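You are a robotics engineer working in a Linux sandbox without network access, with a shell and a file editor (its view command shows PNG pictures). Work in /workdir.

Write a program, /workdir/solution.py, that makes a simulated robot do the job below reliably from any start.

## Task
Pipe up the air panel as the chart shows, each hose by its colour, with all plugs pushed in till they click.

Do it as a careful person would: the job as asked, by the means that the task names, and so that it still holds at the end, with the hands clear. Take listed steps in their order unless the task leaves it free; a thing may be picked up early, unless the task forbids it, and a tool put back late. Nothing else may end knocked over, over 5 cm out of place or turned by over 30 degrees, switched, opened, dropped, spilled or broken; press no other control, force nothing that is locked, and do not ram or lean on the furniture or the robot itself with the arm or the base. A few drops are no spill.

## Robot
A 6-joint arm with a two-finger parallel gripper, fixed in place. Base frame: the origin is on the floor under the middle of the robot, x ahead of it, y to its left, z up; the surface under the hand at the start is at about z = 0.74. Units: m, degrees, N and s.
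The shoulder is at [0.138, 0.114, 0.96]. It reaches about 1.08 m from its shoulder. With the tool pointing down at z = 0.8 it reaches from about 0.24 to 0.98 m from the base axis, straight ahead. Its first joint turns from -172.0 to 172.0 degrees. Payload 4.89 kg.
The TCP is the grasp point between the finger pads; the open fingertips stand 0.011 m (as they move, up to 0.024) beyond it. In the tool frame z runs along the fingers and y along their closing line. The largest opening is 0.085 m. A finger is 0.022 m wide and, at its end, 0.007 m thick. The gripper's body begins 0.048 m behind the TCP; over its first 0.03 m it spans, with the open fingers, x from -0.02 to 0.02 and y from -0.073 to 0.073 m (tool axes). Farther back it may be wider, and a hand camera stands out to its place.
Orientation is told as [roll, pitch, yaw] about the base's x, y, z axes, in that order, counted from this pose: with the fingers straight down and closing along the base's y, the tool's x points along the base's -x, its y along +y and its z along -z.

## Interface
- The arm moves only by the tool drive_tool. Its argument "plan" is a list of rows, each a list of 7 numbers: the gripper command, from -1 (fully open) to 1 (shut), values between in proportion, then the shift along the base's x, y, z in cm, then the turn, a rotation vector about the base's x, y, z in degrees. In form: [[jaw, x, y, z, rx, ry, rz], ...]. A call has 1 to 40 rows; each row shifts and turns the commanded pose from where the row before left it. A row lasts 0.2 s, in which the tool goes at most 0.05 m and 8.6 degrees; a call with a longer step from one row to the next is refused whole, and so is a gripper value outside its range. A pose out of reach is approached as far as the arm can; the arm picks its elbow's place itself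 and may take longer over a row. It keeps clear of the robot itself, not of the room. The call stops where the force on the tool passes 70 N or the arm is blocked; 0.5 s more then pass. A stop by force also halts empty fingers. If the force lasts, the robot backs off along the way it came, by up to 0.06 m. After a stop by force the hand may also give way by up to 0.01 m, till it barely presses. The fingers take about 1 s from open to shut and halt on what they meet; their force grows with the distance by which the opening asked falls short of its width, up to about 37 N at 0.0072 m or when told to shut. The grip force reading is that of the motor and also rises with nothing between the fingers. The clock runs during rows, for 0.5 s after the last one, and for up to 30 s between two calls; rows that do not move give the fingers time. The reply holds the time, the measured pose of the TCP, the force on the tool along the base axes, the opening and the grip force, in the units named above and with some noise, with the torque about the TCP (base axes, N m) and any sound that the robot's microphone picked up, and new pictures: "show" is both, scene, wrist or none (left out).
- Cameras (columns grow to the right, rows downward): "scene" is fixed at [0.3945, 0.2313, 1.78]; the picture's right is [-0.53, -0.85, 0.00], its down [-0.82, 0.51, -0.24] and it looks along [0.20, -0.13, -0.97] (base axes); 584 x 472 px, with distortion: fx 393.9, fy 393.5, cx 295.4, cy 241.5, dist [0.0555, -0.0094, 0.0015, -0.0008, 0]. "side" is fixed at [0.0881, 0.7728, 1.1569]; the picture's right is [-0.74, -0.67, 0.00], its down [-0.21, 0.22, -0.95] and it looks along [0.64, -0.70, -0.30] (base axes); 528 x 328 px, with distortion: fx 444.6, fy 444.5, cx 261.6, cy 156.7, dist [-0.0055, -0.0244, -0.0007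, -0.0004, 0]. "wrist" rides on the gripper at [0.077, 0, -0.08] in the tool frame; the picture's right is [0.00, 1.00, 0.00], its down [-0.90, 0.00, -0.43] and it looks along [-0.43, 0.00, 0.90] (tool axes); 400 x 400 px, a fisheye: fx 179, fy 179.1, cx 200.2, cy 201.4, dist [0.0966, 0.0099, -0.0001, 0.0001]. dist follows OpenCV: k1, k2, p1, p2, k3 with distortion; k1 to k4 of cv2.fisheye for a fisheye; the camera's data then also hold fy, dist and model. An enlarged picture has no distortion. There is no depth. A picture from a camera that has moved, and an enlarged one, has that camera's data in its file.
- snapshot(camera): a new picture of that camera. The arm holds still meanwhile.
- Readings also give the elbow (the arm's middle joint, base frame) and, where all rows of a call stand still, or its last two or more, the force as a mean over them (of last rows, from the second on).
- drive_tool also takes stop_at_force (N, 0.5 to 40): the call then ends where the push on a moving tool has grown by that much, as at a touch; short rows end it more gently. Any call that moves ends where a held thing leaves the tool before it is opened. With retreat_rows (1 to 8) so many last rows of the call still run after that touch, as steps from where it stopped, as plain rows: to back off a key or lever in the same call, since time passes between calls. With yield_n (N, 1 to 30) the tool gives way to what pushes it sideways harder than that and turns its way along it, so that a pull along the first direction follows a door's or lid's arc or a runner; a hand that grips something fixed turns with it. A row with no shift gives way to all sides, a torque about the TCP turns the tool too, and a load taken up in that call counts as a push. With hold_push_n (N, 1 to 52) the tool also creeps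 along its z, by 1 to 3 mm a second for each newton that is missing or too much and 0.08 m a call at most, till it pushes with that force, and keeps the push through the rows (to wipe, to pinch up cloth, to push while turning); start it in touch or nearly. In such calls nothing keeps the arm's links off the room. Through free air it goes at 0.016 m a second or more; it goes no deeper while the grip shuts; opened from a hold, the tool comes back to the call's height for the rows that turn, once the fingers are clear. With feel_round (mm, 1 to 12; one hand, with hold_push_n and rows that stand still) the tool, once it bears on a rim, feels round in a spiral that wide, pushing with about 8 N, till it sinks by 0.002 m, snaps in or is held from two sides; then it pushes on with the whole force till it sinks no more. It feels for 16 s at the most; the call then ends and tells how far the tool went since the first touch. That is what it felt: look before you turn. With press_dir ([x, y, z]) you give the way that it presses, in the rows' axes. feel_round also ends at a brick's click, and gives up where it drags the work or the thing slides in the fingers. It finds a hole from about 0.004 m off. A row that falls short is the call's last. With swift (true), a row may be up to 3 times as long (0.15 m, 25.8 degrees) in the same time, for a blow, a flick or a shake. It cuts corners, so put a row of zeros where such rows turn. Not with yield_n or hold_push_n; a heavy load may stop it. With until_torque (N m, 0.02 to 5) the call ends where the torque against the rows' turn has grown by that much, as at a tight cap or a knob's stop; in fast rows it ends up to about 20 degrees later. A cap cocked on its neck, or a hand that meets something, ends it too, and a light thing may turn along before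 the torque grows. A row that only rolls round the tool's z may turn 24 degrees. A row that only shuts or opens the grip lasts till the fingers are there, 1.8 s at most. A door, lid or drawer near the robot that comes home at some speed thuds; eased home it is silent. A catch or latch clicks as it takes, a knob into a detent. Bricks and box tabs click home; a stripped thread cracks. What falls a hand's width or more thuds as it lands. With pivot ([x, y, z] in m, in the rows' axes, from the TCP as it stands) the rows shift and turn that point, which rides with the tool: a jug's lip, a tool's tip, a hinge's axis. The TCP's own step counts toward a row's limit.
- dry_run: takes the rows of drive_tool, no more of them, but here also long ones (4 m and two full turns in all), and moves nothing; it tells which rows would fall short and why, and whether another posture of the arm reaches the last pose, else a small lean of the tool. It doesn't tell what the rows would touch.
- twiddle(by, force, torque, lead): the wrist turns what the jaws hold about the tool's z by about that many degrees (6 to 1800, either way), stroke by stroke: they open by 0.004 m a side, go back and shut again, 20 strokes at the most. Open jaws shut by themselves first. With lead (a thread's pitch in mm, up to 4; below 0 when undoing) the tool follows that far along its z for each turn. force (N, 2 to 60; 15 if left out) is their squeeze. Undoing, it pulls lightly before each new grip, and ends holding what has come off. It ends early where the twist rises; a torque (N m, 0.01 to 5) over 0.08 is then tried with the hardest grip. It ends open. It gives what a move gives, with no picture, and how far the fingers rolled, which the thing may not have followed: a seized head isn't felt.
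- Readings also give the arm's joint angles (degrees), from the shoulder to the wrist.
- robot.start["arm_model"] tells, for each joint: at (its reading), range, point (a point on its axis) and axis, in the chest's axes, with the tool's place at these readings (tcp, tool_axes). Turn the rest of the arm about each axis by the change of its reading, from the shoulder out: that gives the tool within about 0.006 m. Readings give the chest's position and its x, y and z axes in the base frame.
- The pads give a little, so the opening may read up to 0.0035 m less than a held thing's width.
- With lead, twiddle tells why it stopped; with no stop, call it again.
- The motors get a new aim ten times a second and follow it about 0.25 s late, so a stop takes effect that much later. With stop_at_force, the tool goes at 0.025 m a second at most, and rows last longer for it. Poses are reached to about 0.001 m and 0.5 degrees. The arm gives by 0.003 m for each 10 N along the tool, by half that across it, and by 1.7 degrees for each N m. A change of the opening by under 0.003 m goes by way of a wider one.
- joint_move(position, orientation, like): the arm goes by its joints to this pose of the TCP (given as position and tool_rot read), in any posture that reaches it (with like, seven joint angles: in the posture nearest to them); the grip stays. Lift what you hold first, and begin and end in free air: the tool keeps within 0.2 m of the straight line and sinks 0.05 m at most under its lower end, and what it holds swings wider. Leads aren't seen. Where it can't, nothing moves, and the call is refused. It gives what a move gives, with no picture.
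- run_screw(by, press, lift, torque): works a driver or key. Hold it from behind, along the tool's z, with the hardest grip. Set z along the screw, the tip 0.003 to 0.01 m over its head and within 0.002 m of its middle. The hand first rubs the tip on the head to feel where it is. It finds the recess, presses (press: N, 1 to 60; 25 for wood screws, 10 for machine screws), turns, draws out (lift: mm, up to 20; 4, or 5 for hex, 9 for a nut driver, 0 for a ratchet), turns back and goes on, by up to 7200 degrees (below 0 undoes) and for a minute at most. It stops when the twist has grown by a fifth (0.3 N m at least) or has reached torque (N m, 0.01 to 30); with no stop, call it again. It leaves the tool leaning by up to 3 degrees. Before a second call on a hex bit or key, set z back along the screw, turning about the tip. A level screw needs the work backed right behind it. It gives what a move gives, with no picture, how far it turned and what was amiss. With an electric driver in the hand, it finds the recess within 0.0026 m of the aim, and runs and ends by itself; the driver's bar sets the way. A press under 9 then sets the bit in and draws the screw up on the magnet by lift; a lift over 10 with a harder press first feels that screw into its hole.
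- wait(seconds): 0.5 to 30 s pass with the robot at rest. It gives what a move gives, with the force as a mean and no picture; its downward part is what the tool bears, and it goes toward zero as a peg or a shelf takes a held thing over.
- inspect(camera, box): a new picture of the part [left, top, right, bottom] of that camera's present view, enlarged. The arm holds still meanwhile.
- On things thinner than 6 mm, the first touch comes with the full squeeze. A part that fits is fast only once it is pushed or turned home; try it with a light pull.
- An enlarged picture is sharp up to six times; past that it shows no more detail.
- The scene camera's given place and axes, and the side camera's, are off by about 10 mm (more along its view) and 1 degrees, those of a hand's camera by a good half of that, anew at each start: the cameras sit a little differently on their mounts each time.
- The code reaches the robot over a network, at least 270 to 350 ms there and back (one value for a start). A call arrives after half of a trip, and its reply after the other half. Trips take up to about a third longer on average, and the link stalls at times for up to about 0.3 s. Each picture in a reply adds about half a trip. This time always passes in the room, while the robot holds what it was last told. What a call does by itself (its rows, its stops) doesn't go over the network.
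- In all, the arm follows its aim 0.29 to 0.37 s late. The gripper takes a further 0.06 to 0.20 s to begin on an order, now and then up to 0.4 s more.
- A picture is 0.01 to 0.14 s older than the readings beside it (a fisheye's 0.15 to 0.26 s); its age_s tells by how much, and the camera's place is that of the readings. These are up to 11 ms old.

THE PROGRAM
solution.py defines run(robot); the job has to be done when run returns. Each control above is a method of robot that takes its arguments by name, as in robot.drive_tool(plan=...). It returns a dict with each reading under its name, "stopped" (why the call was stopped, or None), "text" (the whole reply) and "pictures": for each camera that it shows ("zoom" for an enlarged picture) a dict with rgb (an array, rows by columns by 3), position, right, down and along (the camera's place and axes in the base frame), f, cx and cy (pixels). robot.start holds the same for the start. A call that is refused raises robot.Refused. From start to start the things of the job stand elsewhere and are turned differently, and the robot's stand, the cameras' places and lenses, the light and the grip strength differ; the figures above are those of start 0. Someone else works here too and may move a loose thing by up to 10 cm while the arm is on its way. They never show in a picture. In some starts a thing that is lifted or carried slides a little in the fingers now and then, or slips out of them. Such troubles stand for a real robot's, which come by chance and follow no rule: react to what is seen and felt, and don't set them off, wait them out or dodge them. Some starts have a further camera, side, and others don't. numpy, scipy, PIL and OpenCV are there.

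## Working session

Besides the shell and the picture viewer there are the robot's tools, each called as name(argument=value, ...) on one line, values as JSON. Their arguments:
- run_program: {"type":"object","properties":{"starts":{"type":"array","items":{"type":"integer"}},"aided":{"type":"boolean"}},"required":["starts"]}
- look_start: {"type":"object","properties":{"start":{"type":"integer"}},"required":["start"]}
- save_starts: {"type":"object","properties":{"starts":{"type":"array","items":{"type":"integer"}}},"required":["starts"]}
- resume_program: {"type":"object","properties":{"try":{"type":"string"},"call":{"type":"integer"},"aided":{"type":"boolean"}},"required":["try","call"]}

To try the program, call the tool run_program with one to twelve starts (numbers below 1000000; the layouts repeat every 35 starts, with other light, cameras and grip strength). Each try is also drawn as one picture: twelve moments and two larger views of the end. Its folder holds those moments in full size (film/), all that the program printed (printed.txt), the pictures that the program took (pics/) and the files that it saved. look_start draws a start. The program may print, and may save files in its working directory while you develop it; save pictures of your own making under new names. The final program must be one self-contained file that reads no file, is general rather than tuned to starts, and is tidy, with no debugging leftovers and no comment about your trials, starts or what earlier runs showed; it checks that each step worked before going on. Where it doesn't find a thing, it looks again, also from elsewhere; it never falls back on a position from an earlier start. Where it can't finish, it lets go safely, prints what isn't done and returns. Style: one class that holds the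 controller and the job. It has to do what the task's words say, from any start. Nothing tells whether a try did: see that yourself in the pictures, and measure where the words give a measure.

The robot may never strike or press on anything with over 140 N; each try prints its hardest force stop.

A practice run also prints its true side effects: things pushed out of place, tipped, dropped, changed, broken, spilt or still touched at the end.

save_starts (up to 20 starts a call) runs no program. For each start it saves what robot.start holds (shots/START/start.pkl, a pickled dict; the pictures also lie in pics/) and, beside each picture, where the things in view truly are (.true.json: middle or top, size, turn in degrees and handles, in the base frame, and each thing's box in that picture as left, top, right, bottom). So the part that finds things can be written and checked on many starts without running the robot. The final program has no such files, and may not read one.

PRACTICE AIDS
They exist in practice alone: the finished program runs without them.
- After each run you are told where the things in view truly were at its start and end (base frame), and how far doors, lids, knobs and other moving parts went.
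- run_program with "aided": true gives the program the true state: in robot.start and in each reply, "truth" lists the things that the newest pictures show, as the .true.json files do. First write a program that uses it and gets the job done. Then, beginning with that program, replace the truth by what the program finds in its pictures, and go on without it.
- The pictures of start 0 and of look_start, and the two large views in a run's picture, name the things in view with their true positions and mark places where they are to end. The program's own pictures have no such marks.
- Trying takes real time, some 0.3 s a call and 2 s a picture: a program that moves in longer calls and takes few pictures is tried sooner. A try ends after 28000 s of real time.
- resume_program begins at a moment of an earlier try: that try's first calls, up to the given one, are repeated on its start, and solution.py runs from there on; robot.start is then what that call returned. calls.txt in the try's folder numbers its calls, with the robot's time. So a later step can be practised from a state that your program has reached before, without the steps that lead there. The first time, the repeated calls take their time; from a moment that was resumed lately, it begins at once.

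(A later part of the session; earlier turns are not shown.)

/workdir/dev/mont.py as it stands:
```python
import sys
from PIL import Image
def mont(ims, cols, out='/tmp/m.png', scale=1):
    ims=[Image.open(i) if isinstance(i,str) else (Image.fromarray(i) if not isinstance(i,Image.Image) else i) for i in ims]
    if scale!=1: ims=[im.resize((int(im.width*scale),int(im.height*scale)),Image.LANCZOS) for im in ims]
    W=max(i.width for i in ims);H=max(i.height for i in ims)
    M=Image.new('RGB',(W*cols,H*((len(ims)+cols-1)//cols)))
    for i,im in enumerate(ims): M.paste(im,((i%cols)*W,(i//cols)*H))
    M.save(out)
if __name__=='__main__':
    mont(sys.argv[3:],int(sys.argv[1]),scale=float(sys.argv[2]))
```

View /tmp/m.png

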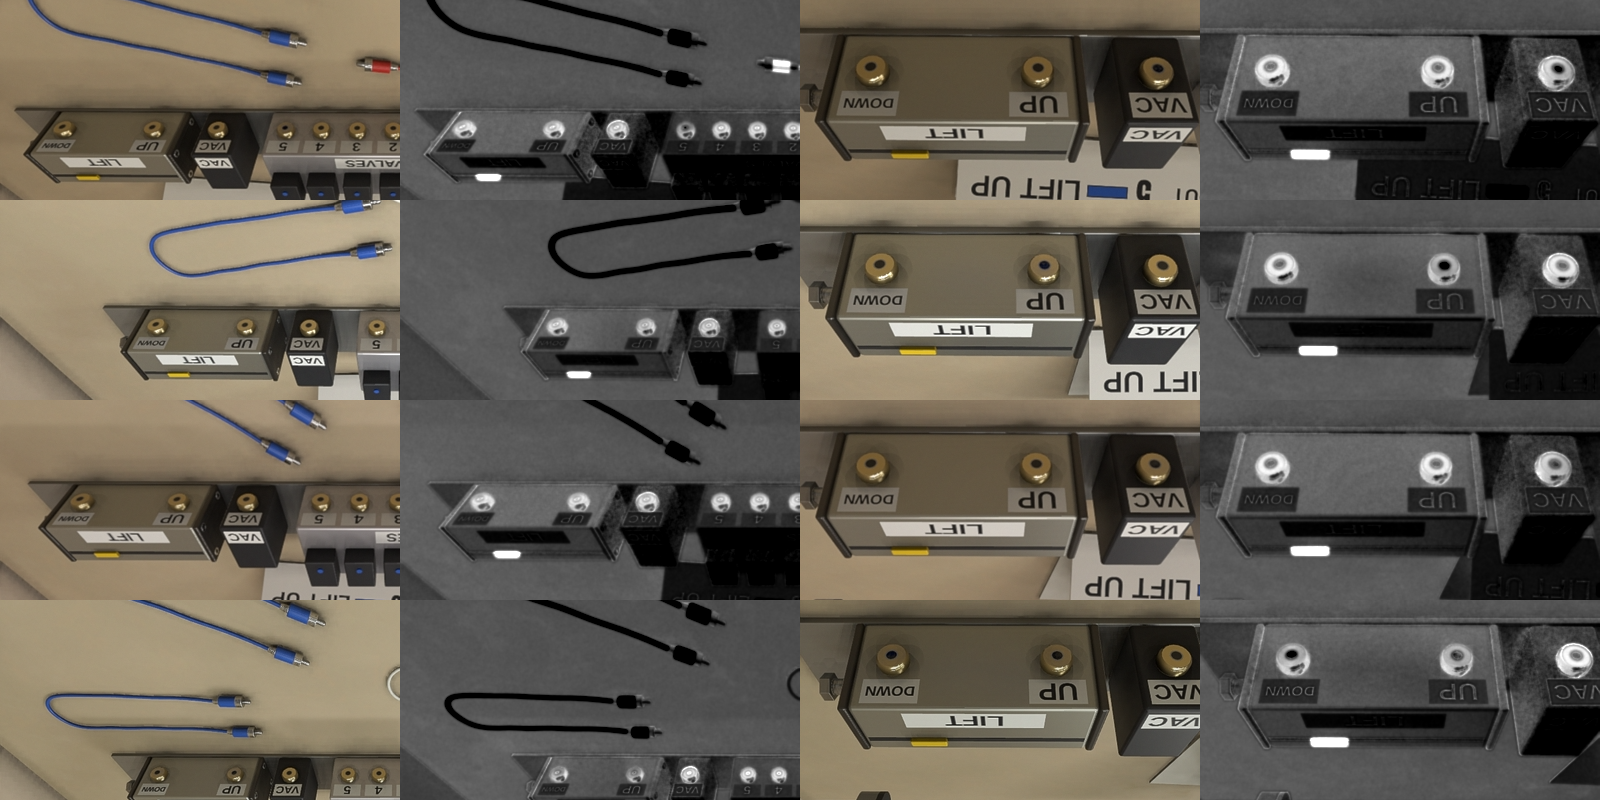

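```bash
cd /workdir; cat > dev/main.py <<'E'
"""Pipes up the air panel: finds the sockets, traces the hoses and plugs them in."""
import cv2
import numpy as np
from scipy import ndimage
from scipy.optimize import least_squares
from scipy.spatial.transform import Rotation

# The panel frame has its origin on the table under the mouth of port P, x into
# the sockets, y along the row of sockets and z up. Lengths are in metres.
PORTS = {"STOP OUT": 0.245, "STOP IN": 0.170, "P": 0.0, "1": -0.042, "2": -0.084,
         "3": -0.126, "4": -0.168, "5": -0.210, "VAC": -0.290, "LIFT UP": -0.365,
         "LIFT DOWN": -0.470}
PORT_HEIGHT = 0.040
TABLE_HEIGHT = 0.74

FINGERS_DOWN = np.diag([-1.0, 1.0, -1.0])
CAMERA_IN_TOOL = np.array([0.077, 0.0, -0.08])
FULL_OPENING = 0.085
X, Y, Z = np.eye(3)


class PanelPiper:
    """The controller of the arm and the job it does."""

    def __init__(self, robot):
        self.robot = robot
        self.reply = robot.start
        self.origin = np.zeros(3)
        self.heading = 0.0
        self.camera_error = np.zeros(6)
        self.jaw = -1.0
        self.aim = np.array(robot.start["position"], float)
        self.angles = np.array(robot.start["tool_rot"], float)
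        wrist = robot.start["pictures"]["wrist"]
        tool = self.rotation(self.angles)
        self.lens = wrist
        self.lens_axes = self.camera_axes(wrist) @ tool
        self.reading_bias = self.aim + tool @ CAMERA_IN_TOOL - wrist["position"]

    # ---------------------------------------------------------------- frames

    @staticmethod
    def rotation(angles):
        """The tool's axes, as columns, for [roll, pitch, yaw] in degrees."""
        return Rotation.from_euler("xyz", angles, degrees=True).as_matrix() @ FINGERS_DOWN

    @staticmethod
    def spin(degrees):
        return Rotation.from_euler("z", degrees, degrees=True).as_matrix()

    def to_base(self, points):
        return np.asarray(points) @ self.spin(self.heading).T + self.origin

    def to_panel(self, points):
        return (np.asarray(points) - self.origin) @ self.spin(self.heading)

    @staticmethod
    def mouth(port):
        return np.array([0.0, PORTS[port], PORT_HEIGHT])

    # ---------------------------------------------------------------- motion

    def tcp(self):
        """The measured place of the TCP in the panel frame."""
        return self.to_panel(self.reply["position"] - self.reading_bias)

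    def rows(self, poses, step, turn):
        """Rows that lead from the commanded pose through these (place, angles)."""
        rows, aim, angles = [], self.aim, self.angles
        for place, lean in poses:
            goal = self.to_base(place) + self.reading_bias
            goal_angles = np.asarray(lean, float) + self.heading * Z
            swing = goal_angles - angles
            count = int(max(np.linalg.norm(goal - aim) / step, np.abs(swing).sum() / turn)) + 1
            for k in range(count):
                before, after = (self.rotation(angles + swing * j / count) for j in (k, k + 1))
                twist = Rotation.from_matrix(after @ before.T).as_rotvec(degrees=True)
                rows.append([self.jaw, *((goal - aim) * 100 / count).tolist(), *twist.tolist()])
            aim, angles = goal, goal_angles
        return rows, aim, angles

    def move(self, *poses, step=0.04, **options):
        """Goes through the poses; False if the arm stopped or fell short."""
        rows, aim, angles = self.rows(poses, step, 8.0)
        done = 0
        while done < len(rows):
            self.reply = self.robot.drive_tool(plan=rows[done:done + 40], **options)
            done += 40
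            if self.reply["stopped"] or "short" in self.reply["text"]:
                self.adopt_pose()
                return False
        self.aim, self.angles = aim, angles
        return True

    def adopt_pose(self):
        """After a stop, takes the measured pose as the commanded one."""
        self.aim = np.array(self.reply["position"], float)
        self.angles = np.array(self.reply["tool_rot"], float)

    def set_opening(self, width):
        self.jaw = 1.0 - 2.0 * width / FULL_OPENING
        self.reply = self.robot.drive_tool(plan=[[self.jaw, 0, 0, 0, 0, 0, 0]])

    # --------------------------------------------------------------- cameras

    @staticmethod
    def camera_axes(picture):
        return np.array([picture["right"], picture["down"], picture["along"]], float)

    def corrected(self, picture, error):
        """A picture of the hand camera with the error of its mount taken out."""
        axes = self.camera_axes(picture)
        right, down, along = Rotation.from_rotvec(error[3:]).as_matrix().T @ axes
        return dict(picture, position=picture["position"] + error[:3] @ axes,
                    right=right, down=down, along=along)

    def project(self, picture, points):
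        """Pixels at which a picture shows points of the panel frame."""
        seen = (self.to_base(points) - picture["position"]) @ self.camera_axes(picture).T
        depth = np.maximum(seen[..., 2:], 1e-6)
        flat = seen[..., :2] / depth
        radius = np.linalg.norm(flat, axis=-1, keepdims=True) + 1e-12
        if picture.get("model") == "fisheye":
            angle = np.arctan(radius)
            flat = flat / radius * angle * np.polyval([*picture["dist"][::-1], 1.0], angle ** 2)
        elif picture.get("model") == "radial":
            flat = flat * np.polyval([picture["dist"][1], picture["dist"][0], 1.0],
                                     np.minimum(radius, 1.5) ** 2)
        return flat * [picture["f"], picture.get("fy", picture["f"])] + [picture["cx"], picture["cy"]]

    def rectify(self, pictures, grid):
        """The colours that the pictures show at a grid of points; NaN where unseen."""
        image = np.full(grid.shape, np.nan, np.float32)
        best = np.zeros(grid.shape[:2])
        for picture in pictures:
            pixels = self.project(picture, grid).astype(np.float32)
            size = np.array(picture["rgb"].shape[1::-1]) - 1
            inside = np.minimum(pixels, size - pixels).min(axis=-1)
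            colours = cv2.remap(picture["rgb"], pixels[..., 0], pixels[..., 1], cv2.INTER_LINEAR)
            better = inside > best
            image[better], best[better] = colours[better], inside[better]
        return image

    @staticmethod
    def grid(centre, down, across, half_down, half_across, cell):
        """Points of a rectangle, as rows by columns by 3."""
        rows, columns = (np.arange(-round(half / cell), round(half / cell) + 1) * cell
                         for half in (half_down, half_across))
        return centre + rows[:, None, None] * down + columns[None, :, None] * across

    def zoom(self, points):
        """An enlarged picture of the hand camera that covers these points, as it is given."""
        tool = self.rotation(self.reply["tool_rot"])
        right, down, along = self.lens_axes @ tool.T
        place = self.reply["position"] - self.reading_bias + tool @ CAMERA_IN_TOOL
        view = dict(self.lens, position=place, right=right, down=down, along=along)
        pixels = self.project(self.corrected(view, self.camera_error), points).reshape(-1, 2)
        size = np.array(self.lens["rgb"].shape[1::-1])
        low = np.clip(pixels.min(axis=0), 0, size - 30)
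        high = np.clip(pixels.max(axis=0), low + 30, size)
        box = [int(value) for value in (*low, *high)]
        return self.robot.inspect(camera="wrist", box=box)["pictures"]["zoom"]

    def look(self, points):
        return self.corrected(self.zoom(points), self.camera_error)

    def place_camera(self, place, angles):
        """Brings the hand camera to a place and lets the arm come to rest."""
        pose = (place - self.rotation(angles) @ CAMERA_IN_TOOL, angles)
        return self.move(pose, pose)

    # ------------------------------------------------------------- the panel

    def match_sockets(self, pictures, centre, reach, turns, cell):
        """Sets the panel frame to where the row of brass sockets shows best.

        Returns how many of the sockets show there.
        """
        grid = self.grid(np.array([*centre[:2], PORT_HEIGHT]), X, Y, *reach, cell)
        image = self.rectify(pictures, grid)
        red, green, blue = np.moveaxis(np.nan_to_num(image) + 8, -1, 0)
        warmth = np.log(np.minimum(red, green) / blue)
        warmth = np.maximum(warmth, np.median(warmth[red > 8]))
        brass = (ndimage.gaussian_filter(warmth, 0.004 / cell)
                 - ndimage.gaussian_filter(warmth, 0.012 / cell))
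        brass = np.tanh(brass / 0.08).astype(np.float32)
        along = np.array(list(PORTS.values()))
        best = (-np.inf,)
        for turn in turns:
            offsets = np.outer(along, self.spin(turn)[:2, 1]) / cell
            shifted = [cv2.warpAffine(brass, np.array([[1, 0, -column], [0, 1, -row]]),
                                      brass.shape[::-1]) for row, column in offsets]
            total = sum(shifted)
            peak = np.unravel_index(np.argmax(total), total.shape)
            if total[peak] > best[0]:
                best = (total[peak], grid[peak], turn, sum(s[peak] > 0.25 for s in shifted))
        _, place, turn, count = best
        self.origin = self.to_base(place - PORT_HEIGHT * Z)
        self.heading += turn
        return count

    def find_bores(self, picture, reach):
        """Pixels of the bores that show near where they are expected, by port."""
        cell = 0.0004
        radius = np.linalg.norm(self.grid(np.zeros(3), Z, Y, 0.0068, 0.0068, cell), axis=-1)
        template = np.clip((radius - 0.0030) / 0.0008 + 0.5, 0, 1).astype(np.float32)
        disc = (radius < 0.0068).astype(np.float32)
        found = {}
        for port in PORTS:
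            grid = self.grid(self.mouth(port), Z, Y, reach + 0.007, reach + 0.007, cell)
            image = self.rectify([picture], grid)
            if np.isnan(image[tuple(np.array(grid.shape[:2]) // 2)]).any():
                continue
            shade = np.nan_to_num(image[..., 0] - 0.5 * image[..., 2])
            match = np.nan_to_num(cv2.matchTemplate(shade, template, cv2.TM_CCOEFF_NORMED, mask=disc),
                                  posinf=0)
            match[ndimage.maximum_filter(np.isnan(image[..., 0]), len(disc))
                  [len(disc) // 2:, len(disc) // 2:][:len(match), :len(match)]] = 0
            if match.max() < 0.8:
                continue
            weight = np.maximum(match - 0.85 * match.max(), 0)
            row, column = np.array(ndimage.center_of_mass(weight)) + len(disc) // 2
            found[port] = self.project(picture, grid[0, 0] + cell * (row * Z + column * Y))
        return found

    def adjust(self, sightings):
        """Fits the panel frame and the camera's mount to the bores seen; gives the miss in pixels."""
        def misses(values):
            self.camera_error, self.origin, self.heading = values[:6], values[6:9], np.degrees(values[9])
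            errors = [self.project(self.corrected(picture, self.camera_error), self.mouth(port)) - pixel
                      for picture, bores in sightings for port, pixel in bores.items()]
            return np.r_[np.ravel(errors), values[:3] / 0.02, values[3:6] / 0.03]

        guess = np.r_[self.camera_error, self.origin, np.radians(self.heading)]
        fit = least_squares(misses, guess, x_scale=1e-3, loss="soft_l1", f_scale=0.5)
        return float(np.percentile(np.abs(misses(fit.x)[:-6]), 90))

    def calibrate(self):
        """Measures the panel from near by, and with it the hand camera's own place."""
        pictures = []
        for middle in (0.17, -0.11, -0.38):
            target = np.array([0.0, middle, PORT_HEIGHT])
            self.place_camera(target + [-0.23, 0, 0.15], [0, -35, 0])
            pictures.append(self.zoom([target - 0.14 * Y, target + 0.14 * Y]))
        views = [self.corrected(picture, self.camera_error) for picture in pictures]
        if self.match_sockets(views, -0.11 * Y, (0.08, 0.46), np.arange(-4, 4.1, 0.25), 0.001) < 9:
            return False
        sightings = [(picture, self.find_bores(view, 0.012)) for picture, view in zip(pictures, views)]
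        if sum(len(bores) for _, bores in sightings) < 8:
            return False
        self.adjust(sightings)
        target = np.array([0.0, -0.105, PORT_HEIGHT])
        for offset, angles in (([-0.14, 0.0, 0.11], [0, 0, 0]),
                               ([-0.16, -0.06, 0.13], [0, -25, 35]),
                               ([-0.16, 0.07, 0.13], [-30, -30, -20]),
                               ([-0.16, 0.06, 0.13], [0, -25, -55]),
                               ([-0.16, -0.07, 0.13], [30, -30, 20])):
            self.place_camera(target + offset, angles)
            picture = self.zoom([target - 0.085 * Y, target + 0.085 * Y])
            sightings.append((picture, self.find_bores(self.corrected(picture, self.camera_error), 0.012)))
            miss = self.adjust(sightings)
        print("calib", [len(b) for _, b in sightings], round(miss, 2), np.round(self.camera_error * 1000, 1), np.round(self.origin, 4), round(self.heading, 2))  #DEV
        return miss < 1.0 and sum(bool(bores) for _, bores in sightings) >= 6

    def find_panel(self):
        """Looks for the panel with the fixed camera, then with the hand camera from several places."""
        for side in (None, 0.2, -0.1, 0.45):
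            self.origin, self.heading = TABLE_HEIGHT * Z, 0.0
            self.camera_error = np.zeros(6)
            if side is None:
                picture = self.robot.start["pictures"]["scene"]
            else:
                self.place_camera(np.array([0.45, side, 0.38]), [0, -20, 0])
                picture = self.robot.snapshot(camera="wrist")["pictures"]["wrist"]
            count = self.match_sockets([picture], 0.7 * X, (0.5, 0.9), np.arange(-45, 45.1, 0.75), 0.003)
            if count >= 8 and self.calibrate():
                return True
        return False

    def survey(self, middle):
        self.place_camera(np.array([-0.19, middle, 0.38]), [0, 0, 0])
        return [self.look(self.grid(np.array([-0.15, middle + side, 0.0]), X, Y, 0.17, 0.17, 0.17))
                for side in (-0.17, 0.17)]
E
cat > dev/t8.py <<'E'
import sys,time,json,glob,pickle; sys.path.insert(0,'/workdir/dev')
from main import *
from types import SimpleNamespace as NS
for i in range(40):
    d=pickle.load(open(f'shots/{i}/start.pkl','rb'))
    T=[t for f in glob.glob(f'/workdir/shots/{i}/pics/*.true.json') for t in json.load(open(f))['things']]
    root=np.array(max([t for t in T if t['name']=='red air hose'][0]['corners'],key=lambda c:(c[2],c[0])))
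    b=PanelPiper(NS(start=d)); b.origin=0.74*Z; t=time.time()
    c=b.match_sockets([d['pictures']['scene']],0.7*X,(0.5,0.9),np.arange(-45,45.1,0.75),0.003)
    print(i,c,np.round((b.origin-root-[0.003,-0.082,-0.02])*1000)[:2],b.heading,round(time.time()-t,1),end=' | ')
E
python3 dev/t8.py
```

```text
0 11 [ 15. -30.] 0.75 1.7 | 1 11 [  3. -15.] 0.0 2.0 | 2 11 [12. 23.] 0.0 1.7 | 3 11 [-30. -14.] -0.75 1.9 | 4 11 [-7.  5.] 0.0 1.9 | 5 11 [-0.  3.] 0.0 1.6 | 6 11 [7. 7.] -1.5 2.0 | 7 11 [ 10. -20.] 0.75 2.2 | 8 11 [20.  8.] 0.0 2.4 | 9 11 [13.  5.] 0.0 2.2 | 10 11 [ 13. -16.] 1.5 2.4 | 11 11 [15.  3.] 0.0 2.1 | 12 11 [-1. -2.] -0.75 2.3 | 13 11 [-3.  7.] -0.75 2.3 | 14 11 [ -8. -15.] 0.0 2.0 | 15 11 [ 20. -20.] 0.75 2.4 | 16 11 [-11. -16.] -0.75 2.3 | 17 11 [  4. -18.] -0.75 2.0 | 18 11 [-12.  13.] 0.0 2.3 | 19 11 [ 5. 19.] -0.75 2.4 | 20 11 [29. -4.] 0.75 2.4 | 21 11 [-19.   2.] -0.75 2.1 | 22 11 [ 20. -21.] 0.0 2.6 | 23 11 [25. -6.] -0.75 2.4 | 24 11 [-11.  -1.] 0.0 2.5 | 25 11 [-21. -16.] 0.0 2.3 | 26 11 [ 25. -11.] -0.75 2.4 | 27 11 [  7. -20.] 0.75 2.4 | 28 11 [ -1. -23.] 0.0 3.0 | 29 11 [-2. -8.] 0.75 3.5 | 30 11 [  5. -20.] 0.0 3.3 | 31 11 [-7. 38.] 0.0 2.1 | 32 11 [15. -2.] 0.0 2.3 | 33 11 [  3. -42.] 0.0 2.1 | 34 11 [ 18. -12.] -1.5 2.5 | 35 11 [-15. -18.] -0.75 2.1 | 36 11 [-6. -3.] -0.75 2.4 | 37 11 [6. 5.] -1.5 2.2 | 38 11 [ 15. -17.] 0.0 1.6 | 39 11 [20. -7.] -0.75 1.7 | 
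```

```bash
cd /workdir; cat > dev/harness.py <<'E'


# ---- development harness
import pickle as _pickle, traceback as _tb, builtins as _bi
_LOG = open('log.txt', 'w'); KEEP = []
def print(*a, **k):
    _bi.print(*a, file=_LOG, flush=True)
    if a and isinstance(a[0], str) and a[0].startswith(('Not', 'All', 'calib', 'DONE')): _bi.print(*a)
def keep(tag, job, **data):
    KEEP.append(dict(tag=tag, origin=job.origin.copy(), heading=job.heading, call=job.robot.n, **data))
class _Logged:
    def __init__(s, robot): s._r = robot; s.start = robot.start; s.Refused = robot.Refused; s.n = 0
    def __getattr__(s, name):
        def call(**kw):
            r = getattr(s._r, name)(**kw); s.n += 1
            if name == 'drive_tool':
                extra = [l for l in r['text'].split('\n') if not l.startswith(('t:','position','tool_rot','force:','torque','opening','grip_force','joint','elbow','chest','mean'))]
                print(f"   #{s.n} t{r['t']} n{len(kw['plan'])} p{r['position']} r{r['tool_rot']} F{r['force']} o{r['opening']} e{r['joint angles'][3]}", str(extra or '')[:200])
            else: print(f"   #{s.n} {name}", r['text'][:110] if name == 'dry_run' else '')
            return r
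        return call
def run(robot):
    job = PanelPiper(_Logged(robot))
    try: develop(job)
    except Exception:
        print(_tb.format_exc()); _bi.print(_tb.format_exc()[-600:])
    finally: _pickle.dump(KEEP, open('keep.pkl', 'wb'))
E
cat > dev/build.sh <<'E'
#!/bin/bash
cd /workdir; cat dev/main.py dev/harness.py ${1:-dev/job.py} > solution.py; python3 -m py_compile solution.py
E
chmod +x dev/build.sh
cat > dev/job1.py <<'E'
def develop(job):
    assert job.find_panel()
    for m in (0.16,-0.36):
        keep('survey',job,pictures=job.survey(m),middle=m)
E
dev/build.sh dev/job1.py
```

```text
(no output)
```

run_program(starts=[0,5,13,16,18,25,27,29,32,35])

```text
start 0: the program ran to its end; ended at 46 s after 22 calls; force stops 0; side effects: none; picture: runs/009_start0/film.png
truly, at the start (base frame, m): black air hose middle [0.699, 0.522, 0.746]; black hose plug middle [0.647, 0.402, 0.747], turned 149.0 degrees; black hose plug middle [0.702, 0.39, 0.747], turned -9.0 degrees; black air hose middle [0.685, 0.45, 0.743]; black hose plug middle [0.66, 0.313, 0.747], turned -3.0 degrees; black hose plug middle [0.717, 0.315, 0.747], turned 7.0 degrees; blue air hose middle [0.727, -0.117, 0.742]; blue hose plug middle [0.658, 0.003, 0.747], turned 5.0 degrees; blue hose plug middle [0.712, 0.021, 0.747], turned -132.0 degrees; white air hose middle [0.584, 0.051, 0.743]; white hose plug middle [0.539, 0.126, 0.747], turned -41.0 degrees; white hose plug middle [0.594, 0.138, 0.747], turned -107.0 degrees; blue air hose middle [0.732, -0.26, 0.743]; blue hose plug middle [0.672, -0.136, 0.747], turned -161.0 degrees; blue hose plug middle [0.726, -0.121, 0.747], turned -174.0 degrees; red air hose middle [0.704, 0.239, 0.746]
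truly, at the end (base frame, m): black air hose middle [0.699, 0.522, 0.746]; black hose plug middle [0.647, 0.402, 0.747], turned 149.0 degrees; black hose plug middle [0.702, 0.39, 0.747], turned -9.0 degrees; black air hose middle [0.685, 0.45, 0.743]; black hose plug middle [0.66, 0.313, 0.747], turned -3.0 degrees; black hose plug middle [0.717, 0.315, 0.747], turned 7.0 degrees; blue air hose middle [0.727, -0.117, 0.742]; blue hose plug middle [0.658, 0.003, 0.747], turned 5.0 degrees; blue hose plug middle [0.712, 0.021, 0.747], turned -132.0 degrees; white air hose middle [0.584, 0.051, 0.743]; white hose plug middle [0.539, 0.126, 0.747], turned -41.0 degrees; white hose plug middle [0.594, 0.138, 0.747], turned -107.0 degrees; blue air hose middle [0.732, -0.26, 0.743]; blue hose plug middle [0.672, -0.136, 0.747], turned -161.0 degrees; blue hose plug middle [0.726, -0.121, 0.747], turned -174.0 degrees; red air hose middle [0.704, 0.239, 0.746]
calib [2, 5, 3, 3, 4, 4, 4, 4] 0.28 [ 3.8 -0.6 -4.8  0.2 11.3  1.5] [0.7865 0.2236 0.7398] -0.05

start 5: the program ran to its end; ended at 47 s after 22 calls; force stops 0; side effects: none; picture: runs/009_start5/film.png
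truly, at the start (base frame, m): black air hose middle [0.537, 0.628, 0.742]; black hose plug middle [0.541, 0.49, 0.747], turned 21.0 degrees; black hose plug middle [0.596, 0.503, 0.747], turned 24.0 degrees; black air hose middle [0.637, 0.617, 0.742]; black hose plug middle [0.645, 0.479, 0.747], turned 22.0 degrees; black hose plug middle [0.699, 0.493, 0.747], turned 25.0 degrees; blue air hose middle [0.675, 0.015, 0.742]; blue hose plug middle [0.66, 0.153, 0.747], turned -167.0 degrees; blue hose plug middle [0.716, 0.148, 0.747], turned -32.0 degrees; white air hose middle [0.62, 0.177, 0.743]; white hose plug middle [0.583, 0.256, 0.747], turned -98.0 degrees; white hose plug middle [0.638, 0.262, 0.747], turned -67.0 degrees; blue air hose middle [0.744, -0.062, 0.743]; blue hose plug middle [0.694, 0.068, 0.748], turned 100.0 degrees; blue hose plug middle [0.751, 0.077, 0.747], turned -141.0 degrees; red air hose middle [0.722, 0.381, 0.746]
truly, at the end (base frame, m): black air hose middle [0.537, 0.628, 0.742]; black hose plug middle [0.541, 0.49, 0.747], turned 21.0 degrees; black hose plug middle [0.596, 0.503, 0.747], turned 24.0 degrees; black air hose middle [0.637, 0.617, 0.742]; black hose plug middle [0.645, 0.479, 0.747], turned 22.0 degrees; black hose plug middle [0.699, 0.493, 0.747], turned 25.0 degrees; blue air hose middle [0.675, 0.015, 0.742]; blue hose plug middle [0.66, 0.153, 0.747], turned -167.0 degrees; blue hose plug middle [0.716, 0.148, 0.747], turned -32.0 degrees; white air hose middle [0.62, 0.177, 0.743]; white hose plug middle [0.583, 0.256, 0.747], turned -98.0 degrees; white hose plug middle [0.638, 0.262, 0.747], turned -67.0 degrees; blue air hose middle [0.744, -0.062, 0.743]; blue hose plug middle [0.694, 0.068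, 0.748], turned 100.0 degrees; blue hose plug middle [0.751, 0.077, 0.747], turned -141.0 degrees; red air hose middle [0.722, 0.381, 0.746]
calib [2, 6, 3, 3, 4, 4, 4, 4] 0.28 [ -3.9   0.5   6.9 -13.2  -3.3   5. ] [0.786  0.3757 0.7403] 0.03

start 13: the program ran to its end; ended at 47 s after 22 calls; force stops 0; side effects: none; picture: runs/009_start13/film.png
truly, at the start (base frame, m): black air hose middle [0.513, 0.453, 0.74]; black hose plug middle [0.545, 0.318, 0.747], turned -153.0 degrees; black hose plug middle [0.595, 0.343, 0.747], turned -154.0 degrees; black air hose middle [0.73, 0.457, 0.742]; black hose plug middle [0.713, 0.319, 0.747], turned 163.0 degrees; black hose plug middle [0.769, 0.323, 0.747], turned 12.0 degrees; blue air hose middle [0.603, -0.162, 0.742]; blue hose plug middle [0.534, -0.042, 0.747], turned -151.0 degrees; blue hose plug middle [0.588, -0.024, 0.747], turned -152.0 degrees; white air hose middle [0.552, 0.052, 0.743]; white hose plug middle [0.58, 0.134, 0.747], turned -91.0 degrees; white hose plug middle [0.625, 0.1, 0.747], turned -156.0 degrees; blue air hose middle [0.678, -0.058, 0.742]; blue hose plug middle [0.688, 0.08, 0.747], turned 175.0 degrees; blue hose plug middle [0.742, 0.065, 0.747], turned 174.0 degrees; red air hose middle [0.722, 0.287, 0.746]
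truly, at the end (base frame, m): black air hose middle [0.513, 0.453, 0.74]; black hose plug middle [0.545, 0.318, 0.747], turned -153.0 degrees; black hose plug middle [0.595, 0.343, 0.747], turned -154.0 degrees; black air hose middle [0.73, 0.457, 0.742]; black hose plug middle [0.713, 0.319, 0.747], turned 163.0 degrees; black hose plug middle [0.769, 0.323, 0.747], turned 12.0 degrees; blue air hose middle [0.603, -0.162, 0.742]; blue hose plug middle [0.534, -0.042, 0.747], turned -151.0 degrees; blue hose plug middle [0.588, -0.024, 0.747], turned -152.0 degrees; white air hose middle [0.552, 0.052, 0.743]; white hose plug middle [0.58, 0.134, 0.747], turned -91.0 degrees; white hose plug middle [0.625, 0.1, 0.747], turned -156.0 degrees; blue air hose middle [0.678, -0.058, 0.742]; blue hose plug middle [0.688, 0.08, 0.747], turned 175.0 degrees; blue hose plug middle [0.742, 0.065, 0.747], turned 174.0 degrees; red air hose middle [0.722, 0.287, 0.746]
calib [2, 6, 3, 3, 4, 4, 4, 4] 0.37 [-0.1  0.4 -4.3  7.7 -3.  -4.4] [0.7872 0.2742 0.7403] -0.08

start 16: the program ran to its end; ended at 42 s after 22 calls; force stops 0; side effects: none; picture: runs/009_start16/film.png
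truly, at the start (base frame, m): black air hose middle [0.599, 0.507, 0.742]; black hose plug middle [0.581, 0.37, 0.747], turned 12.0 degrees; black hose plug middle [0.637, 0.374, 0.747], turned 14.0 degrees; black air hose middle [0.785, 0.514, 0.742]; black hose plug middle [0.704, 0.405, 0.747], turned -28.0 degrees; black hose plug middle [0.752, 0.377, 0.747], turned -25.0 degrees; blue air hose middle [0.671, -0.106, 0.743]; blue hose plug middle [0.609, 0.022, 0.747], turned 169.0 degrees; blue hose plug middle [0.673, 0.03, 0.747], turned 9.0 degrees; white air hose middle [0.692, 0.191, 0.743]; white hose plug middle [0.635, 0.257, 0.747], turned -37.0 degrees; white hose plug middle [0.687, 0.278, 0.747], turned -107.0 degrees; blue air hose middle [0.674, -0.016, 0.744]; blue hose plug middle [0.689, 0.123, 0.747], turned 162.0 degrees; blue hose plug middle [0.739, 0.104, 0.747], turned 159.0 degrees; red air hose middle [0.763, 0.341, 0.746]
truly, at the end (base frame, m): black air hose middle [0.599, 0.507, 0.742]; black hose plug middle [0.581, 0.37, 0.747], turned 12.0 degrees; black hose plug middle [0.637, 0.374, 0.747], turned 14.0 degrees; black air hose middle [0.785, 0.514, 0.742]; black hose plug middle [0.704, 0.405, 0.747], turned -28.0 degrees; black hose plug middle [0.752, 0.377, 0.747], turned -25.0 degrees; blue air hose middle [0.671, -0.106, 0.743]; blue hose plug middle [0.609, 0.022, 0.747], turned 169.0 degrees; blue hose plug middle [0.673, 0.03, 0.747], turned 9.0 degrees; white air hose middle [0.692, 0.191, 0.743]; white hose plug middle [0.635, 0.257, 0.747], turned -37.0 degrees; white hose plug middle [0.687, 0.278, 0.747], turned -107.0 degrees; blue air hose middle [0.674, -0.016, 0.744]; blue hose plug middle [0.689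, 0.123, 0.747], turned 162.0 degrees; blue hose plug middle [0.739, 0.104, 0.747], turned 159.0 degrees; red air hose middle [0.763, 0.341, 0.746]
calib [2, 6, 3, 3, 4, 4, 4, 4] 0.44 [  0.5   1.1  -2.    5.3   1.6 -10.7] [0.8376 0.3249 0.7398] 0.06

start 18: the program ran to its end; ended at 46 s after 22 calls; force stops 0; side effects: none; picture: runs/009_start18/film.png
truly, at the start (base frame, m): black air hose middle [0.67, 0.729, 0.743]; black hose plug middle [0.68, 0.59, 0.747], turned 28.0 degrees; black hose plug middle [0.733, 0.606, 0.747], turned -120.0 degrees; black air hose middle [0.727, 0.582, 0.742]; black hose plug middle [0.642, 0.473, 0.747], turned -14.0 degrees; black hose plug middle [0.692, 0.448, 0.747], turned -7.0 degrees; blue air hose middle [0.526, 0.071, 0.742]; blue hose plug middle [0.547, 0.208, 0.747], turned 162.0 degrees; blue hose plug middle [0.6, 0.189, 0.747], turned 171.0 degrees; white air hose middle [0.588, 0.231, 0.743]; white hose plug middle [0.554, 0.297, 0.747], turned -26.0 degrees; white hose plug middle [0.609, 0.295, 0.747], turned -162.0 degrees; blue air hose middle [0.755, -0.055, 0.742]; blue hose plug middle [0.695, 0.058, 0.747], turned -138.0 degrees; blue hose plug middle [0.743, 0.088, 0.747], turned -141.0 degrees; red air hose middle [0.716, 0.438, 0.746]
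truly, at the end (base frame, m): black air hose middle [0.67, 0.729, 0.743]; black hose plug middle [0.68, 0.59, 0.747], turned 28.0 degrees; black hose plug middle [0.733, 0.606, 0.747], turned -120.0 degrees; black air hose middle [0.727, 0.582, 0.742]; black hose plug middle [0.642, 0.473, 0.747], turned -14.0 degrees; black hose plug middle [0.692, 0.448, 0.747], turned -7.0 degrees; blue air hose middle [0.526, 0.071, 0.742]; blue hose plug middle [0.547, 0.208, 0.747], turned 162.0 degrees; blue hose plug middle [0.6, 0.189, 0.747], turned 171.0 degrees; white air hose middle [0.588, 0.231, 0.743]; white hose plug middle [0.554, 0.297, 0.747], turned -26.0 degrees; white hose plug middle [0.609, 0.295, 0.747], turned -162.0 degrees; blue air hose middle [0.755, -0.055, 0.742]; blue hose plug middle [0.695, 0.058, 0.747], turned -138.0 degrees; blue hose plug middle [0.743, 0.088, 0.747], turned -141.0 degrees; red air hose middle [0.716, 0.438, 0.746]
calib [2, 6, 3, 2, 4, 4, 4, 4] 0.31 [-1.5 -6.8 -3.4  8.7 -1.   2.3] [0.7852 0.4249 0.7401] 0.04

start 25: the program ran to its end; ended at 42 s after 22 calls; force stops 0; side effects: none; picture: runs/009_start25/film.png
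truly, at the start (base frame, m): black air hose middle [0.626, 0.589, 0.742]; black hose plug middle [0.564, 0.466, 0.747], turned -4.0 degrees; black hose plug middle [0.618, 0.451, 0.747], turned -2.0 degrees; black air hose middle [0.639, 0.49, 0.743]; black hose plug middle [0.637, 0.351, 0.747], turned 18.0 degrees; black hose plug middle [0.691, 0.366, 0.747], turned 27.0 degrees; blue air hose middle [0.615, -0.165, 0.742]; blue hose plug middle [0.629, -0.027, 0.747], turned 176.0 degrees; blue hose plug middle [0.683, -0.044, 0.747], turned 172.0 degrees; white air hose middle [0.678, 0.199, 0.743]; white hose plug middle [0.673, 0.286, 0.747], turned -57.0 degrees; white hose plug middle [0.727, 0.271, 0.747], turned -32.0 degrees; blue air hose middle [0.723, -0.01, 0.742]; blue hose plug middle [0.643, 0.103, 0.747], turned -143.0 degrees; blue hose plug middle [0.695, 0.125, 0.747], turned -147.0 degrees; red air hose middle [0.735, 0.321, 0.749]
truly, at the end (base frame, m): black air hose middle [0.626, 0.589, 0.742]; black hose plug middle [0.564, 0.466, 0.747], turned -4.0 degrees; black hose plug middle [0.618, 0.451, 0.747], turned -2.0 degrees; black air hose middle [0.639, 0.49, 0.743]; black hose plug middle [0.637, 0.351, 0.747], turned 18.0 degrees; black hose plug middle [0.691, 0.366, 0.747], turned 27.0 degrees; blue air hose middle [0.615, -0.165, 0.742]; blue hose plug middle [0.629, -0.027, 0.747], turned 176.0 degrees; blue hose plug middle [0.683, -0.044, 0.747], turned 172.0 degrees; white air hose middle [0.678, 0.199, 0.743]; white hose plug middle [0.673, 0.286, 0.747], turned -57.0 degrees; white hose plug middle [0.727, 0.271, 0.747], turned -32.0 degrees; blue air hose middle [0.723, -0.01, 0.742]; blue hose plug middle [0.643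, 0.103, 0.747], turned -143.0 degrees; blue hose plug middle [0.695, 0.125, 0.747], turned -147.0 degrees; red air hose middle [0.735, 0.321, 0.749]
calib [2, 6, 3, 3, 4, 4, 4, 4] 0.41 [-3.4  0.8 -2.  -5.1  1.   1.9] [0.7873 0.3244 0.7403] 0.03

start 27: the program ran to its end; ended at 44 s after 22 calls; force stops 0; side effects: none; picture: runs/009_start27/film.png
truly, at the start (base frame, m): black air hose middle [0.672, 0.456, 0.743]; black hose plug middle [0.614, 0.33, 0.747], turned 163.0 degrees; black hose plug middle [0.668, 0.317, 0.747], turned 166.0 degrees; black air hose middle [0.736, 0.542, 0.744]; black hose plug middle [0.75, 0.418, 0.747], turned 25.0 degrees; black hose plug middle [0.793, 0.407, 0.747], turned 16.0 degrees; blue air hose middle [0.544, -0.152, 0.731]; blue hose plug middle [0.583, -0.021, 0.747], turned 149.0 degrees; blue hose plug middle [0.632, -0.05, 0.747], turned 148.0 degrees; white air hose middle [0.687, 0.068, 0.743]; white hose plug middle [0.65, 0.147, 0.747], turned -60.0 degrees; white hose plug middle [0.706, 0.153, 0.747], turned -93.0 degrees; blue air hose middle [0.739, -0.074, 0.743]; blue hose plug middle [0.674, 0.048, 0.747], turned 148.0 degrees; blue hose plug middle [0.727, 0.064, 0.747], turned -136.0 degrees; red air hose middle [0.768, 0.29, 0.746]
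truly, at the end (base frame, m): black air hose middle [0.672, 0.456, 0.743]; black hose plug middle [0.614, 0.33, 0.747], turned 163.0 degrees; black hose plug middle [0.668, 0.317, 0.747], turned 166.0 degrees; black air hose middle [0.736, 0.542, 0.744]; black hose plug middle [0.75, 0.418, 0.747], turned 25.0 degrees; black hose plug middle [0.793, 0.407, 0.747], turned 16.0 degrees; blue air hose middle [0.544, -0.152, 0.731]; blue hose plug middle [0.583, -0.021, 0.747], turned 149.0 degrees; blue hose plug middle [0.632, -0.05, 0.747], turned 148.0 degrees; white air hose middle [0.687, 0.068, 0.743]; white hose plug middle [0.65, 0.147, 0.747], turned -60.0 degrees; white hose plug middle [0.706, 0.153, 0.747], turned -93.0 degrees; blue air hose middle [0.739, -0.074, 0.743]; blue hose plug middle [0.674, 0.048, 0.747], turned 148.0 degrees; blue hose plug middle [0.727, 0.064, 0.747], turned -136.0 degrees; red air hose middle [0.768, 0.29, 0.746]
calib [2, 5, 3, 3, 4, 4, 4, 4] 0.56 [-3.6 -0.5  4.3  2.   2.4 -2.5] [0.836  0.2761 0.7402] -0.01

start 29: the program ran to its end; ended at 45 s after 22 calls; force stops 0; side effects: none; picture: runs/009_start29/film.png
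truly, at the start (base frame, m): black air hose middle [0.674, 0.471, 0.744]; black hose plug middle [0.602, 0.352, 0.747], turned 157.0 degrees; black hose plug middle [0.653, 0.335, 0.747], turned 162.0 degrees; black air hose middle [0.733, 0.459, 0.742]; black hose plug middle [0.712, 0.322, 0.747], turned -1.0 degrees; black hose plug middle [0.766, 0.325, 0.747], turned 166.0 degrees; blue air hose middle [0.623, -0.139, 0.742]; blue hose plug middle [0.583, -0.007, 0.747], turned -164.0 degrees; blue hose plug middle [0.639, -0.002, 0.747], turned -165.0 degrees; white air hose middle [0.679, 0.095, 0.743]; white hose plug middle [0.65, 0.177, 0.747], turned -54.0 degrees; white hose plug middle [0.706, 0.178, 0.747], turned -120.0 degrees; blue air hose middle [0.767, -0.085, 0.742]; blue hose plug middle [0.718, 0.045, 0.747], turned -155.0 degrees; blue hose plug middle [0.774, 0.054, 0.747], turned -160.0 degrees; red air hose middle [0.769, 0.306, 0.746]
truly, at the end (base frame, m): black air hose middle [0.674, 0.471, 0.744]; black hose plug middle [0.602, 0.352, 0.747], turned 157.0 degrees; black hose plug middle [0.653, 0.335, 0.747], turned 162.0 degrees; black air hose middle [0.733, 0.459, 0.742]; black hose plug middle [0.712, 0.322, 0.747], turned -1.0 degrees; black hose plug middle [0.766, 0.325, 0.747], turned 166.0 degrees; blue air hose middle [0.623, -0.139, 0.742]; blue hose plug middle [0.583, -0.007, 0.747], turned -164.0 degrees; blue hose plug middle [0.639, -0.002, 0.747], turned -165.0 degrees; white air hose middle [0.679, 0.095, 0.743]; white hose plug middle [0.65, 0.177, 0.747], turned -54.0 degrees; white hose plug middle [0.706, 0.178, 0.747], turned -120.0 degrees; blue air hose middle [0.767, -0.085, 0.742]; blue hose plug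 middle [0.718, 0.045, 0.747], turned -155.0 degrees; blue hose plug middle [0.774, 0.054, 0.747], turned -160.0 degrees; red air hose middle [0.769, 0.306, 0.746]
calib [2, 6, 3, 2, 4, 4, 4, 4] 0.35 [ 2.4 -2.9 -7.8  3.5  9.  -1.5] [0.8353 0.2743 0.7401] -0.02

start 32: the program ran to its end; ended at 47 s after 22 calls; force stops 0; side effects: none; picture: runs/009_start32/film.png
truly, at the start (base frame, m): black air hose middle [0.536, 0.492, 0.742]; black hose plug middle [0.551, 0.354, 0.747], turned -172.0 degrees; black hose plug middle [0.604, 0.372, 0.747], turned 26.0 degrees; black air hose middle [0.738, 0.466, 0.742]; black hose plug middle [0.657, 0.36, 0.747], turned -31.0 degrees; black hose plug middle [0.703, 0.329, 0.747], turned -28.0 degrees; blue air hose middle [0.633, -0.232, 0.742]; blue hose plug middle [0.569, -0.109, 0.747], turned -48.0 degrees; blue hose plug middle [0.623, -0.094, 0.747], turned -159.0 degrees; white air hose middle [0.576, 0.017, 0.743]; white hose plug middle [0.578, 0.105, 0.747], turned -82.0 degrees; white hose plug middle [0.631, 0.085, 0.747], turned -152.0 degrees; blue air hose middle [0.588, -0.104, 0.745]; blue hose plug middle [0.579, 0.032, 0.747], turned 173.0 degrees; blue hose plug middle [0.634, 0.022, 0.747], turned -179.0 degrees; red air hose middle [0.71, 0.285, 0.746]
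truly, at the end (base frame, m): black air hose middle [0.536, 0.492, 0.742]; black hose plug middle [0.551, 0.354, 0.747], turned -172.0 degrees; black hose plug middle [0.604, 0.372, 0.747], turned 26.0 degrees; black air hose middle [0.738, 0.466, 0.742]; black hose plug middle [0.657, 0.36, 0.747], turned -31.0 degrees; black hose plug middle [0.703, 0.329, 0.747], turned -28.0 degrees; blue air hose middle [0.633, -0.232, 0.742]; blue hose plug middle [0.569, -0.109, 0.747], turned -48.0 degrees; blue hose plug middle [0.623, -0.094, 0.747], turned -159.0 degrees; white air hose middle [0.576, 0.017, 0.743]; white hose plug middle [0.578, 0.105, 0.747], turned -82.0 degrees; white hose plug middle [0.631, 0.085, 0.747], turned -152.0 degrees; blue air hose middle [0.588, -0.104, 0.745]; blue hose plug middle [0.579, 0.032, 0.747], turned 173.0 degrees; blue hose plug middle [0.634, 0.022, 0.747], turned -179.0 degrees; red air hose middle [0.71, 0.285, 0.746]
calib [2, 6, 3, 3, 4, 4, 4, 4] 0.27 [ 2.5 -2.3 -2.9  0.   1.5 -7.5] [0.7871 0.2742 0.7396] 0.01

start 35: the program ran to its end; ended at 44 s after 22 calls; force stops 0; side effects: none; picture: runs/009_start35/film.png
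truly, at the start (base frame, m): black air hose middle [0.699, 0.522, 0.746]; black hose plug middle [0.647, 0.402, 0.747], turned 149.0 degrees; black hose plug middle [0.702, 0.39, 0.747], turned -9.0 degrees; black air hose middle [0.685, 0.45, 0.743]; black hose plug middle [0.66, 0.313, 0.747], turned -3.0 degrees; black hose plug middle [0.717, 0.315, 0.747], turned 7.0 degrees; blue air hose middle [0.727, -0.117, 0.742]; blue hose plug middle [0.658, 0.003, 0.747], turned 5.0 degrees; blue hose plug middle [0.712, 0.021, 0.747], turned -132.0 degrees; white air hose middle [0.584, 0.051, 0.743]; white hose plug middle [0.539, 0.126, 0.747], turned -41.0 degrees; white hose plug middle [0.594, 0.138, 0.747], turned -107.0 degrees; blue air hose middle [0.732, -0.26, 0.743]; blue hose plug middle [0.672, -0.136, 0.747], turned -161.0 degrees; blue hose plug middle [0.726, -0.121, 0.747], turned -174.0 degrees; red air hose middle [0.704, 0.239, 0.746]
truly, at the end (base frame, m): black air hose middle [0.699, 0.522, 0.746]; black hose plug middle [0.647, 0.402, 0.747], turned 149.0 degrees; black hose plug middle [0.702, 0.39, 0.747], turned -9.0 degrees; black air hose middle [0.685, 0.45, 0.743]; black hose plug middle [0.66, 0.313, 0.747], turned -3.0 degrees; black hose plug middle [0.717, 0.315, 0.747], turned 7.0 degrees; blue air hose middle [0.727, -0.117, 0.742]; blue hose plug middle [0.658, 0.003, 0.747], turned 5.0 degrees; blue hose plug middle [0.712, 0.021, 0.747], turned -132.0 degrees; white air hose middle [0.584, 0.051, 0.743]; white hose plug middle [0.539, 0.126, 0.747], turned -41.0 degrees; white hose plug middle [0.594, 0.138, 0.747], turned -107.0 degrees; blue air hose middle [0.732, -0.26, 0.743]; blue hose plug middle [0.672, -0.136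, 0.747], turned -161.0 degrees; blue hose plug middle [0.726, -0.121, 0.747], turned -174.0 degrees; red air hose middle [0.704, 0.239, 0.746]
calib [2, 6, 3, 3, 4, 4, 4, 4] 0.37 [2.4 1.4 0.4 3.4 4.8 4.6] [0.7878 0.2248 0.7402] -0.09
```

```bash
cd /workdir
cat > dev/off.py <<'E'
import sys,pickle,glob,time; sys.path.insert(0,'/workdir/dev')
from main import *
from mont import mont
from types import SimpleNamespace as NS
_S=pickle.load(open('/workdir/shots/0/start.pkl','rb'))
def jobfor(k):
    b=PanelPiper(NS(start=_S)); b.origin=k['origin']; b.heading=k['heading']; return b
def kept(run,tag=None):
    return [k for k in pickle.load(open(f'/workdir/runs/{run}/keep.pkl','rb')) if tag is None or k['tag']==tag]
def u8(a): return np.clip(np.nan_to_num(a),0,255).astype(np.uint8)
E
cat > dev/t9.py <<'E'
from off import *
out=[]
for s in (13,25,27,32):
    for k in kept(f'009_start{s}'):
        b=jobfor(k); g=b.grid(np.array([-0.15,k['middle'],0.004]),X,Y,0.2,0.37,0.001)
        out.append(u8(b.rectify(k['pictures'],g))[::-1,::-1].copy())
mont(out,2)
E
cd dev; python3 t9.py
```

```text
(no output)
```

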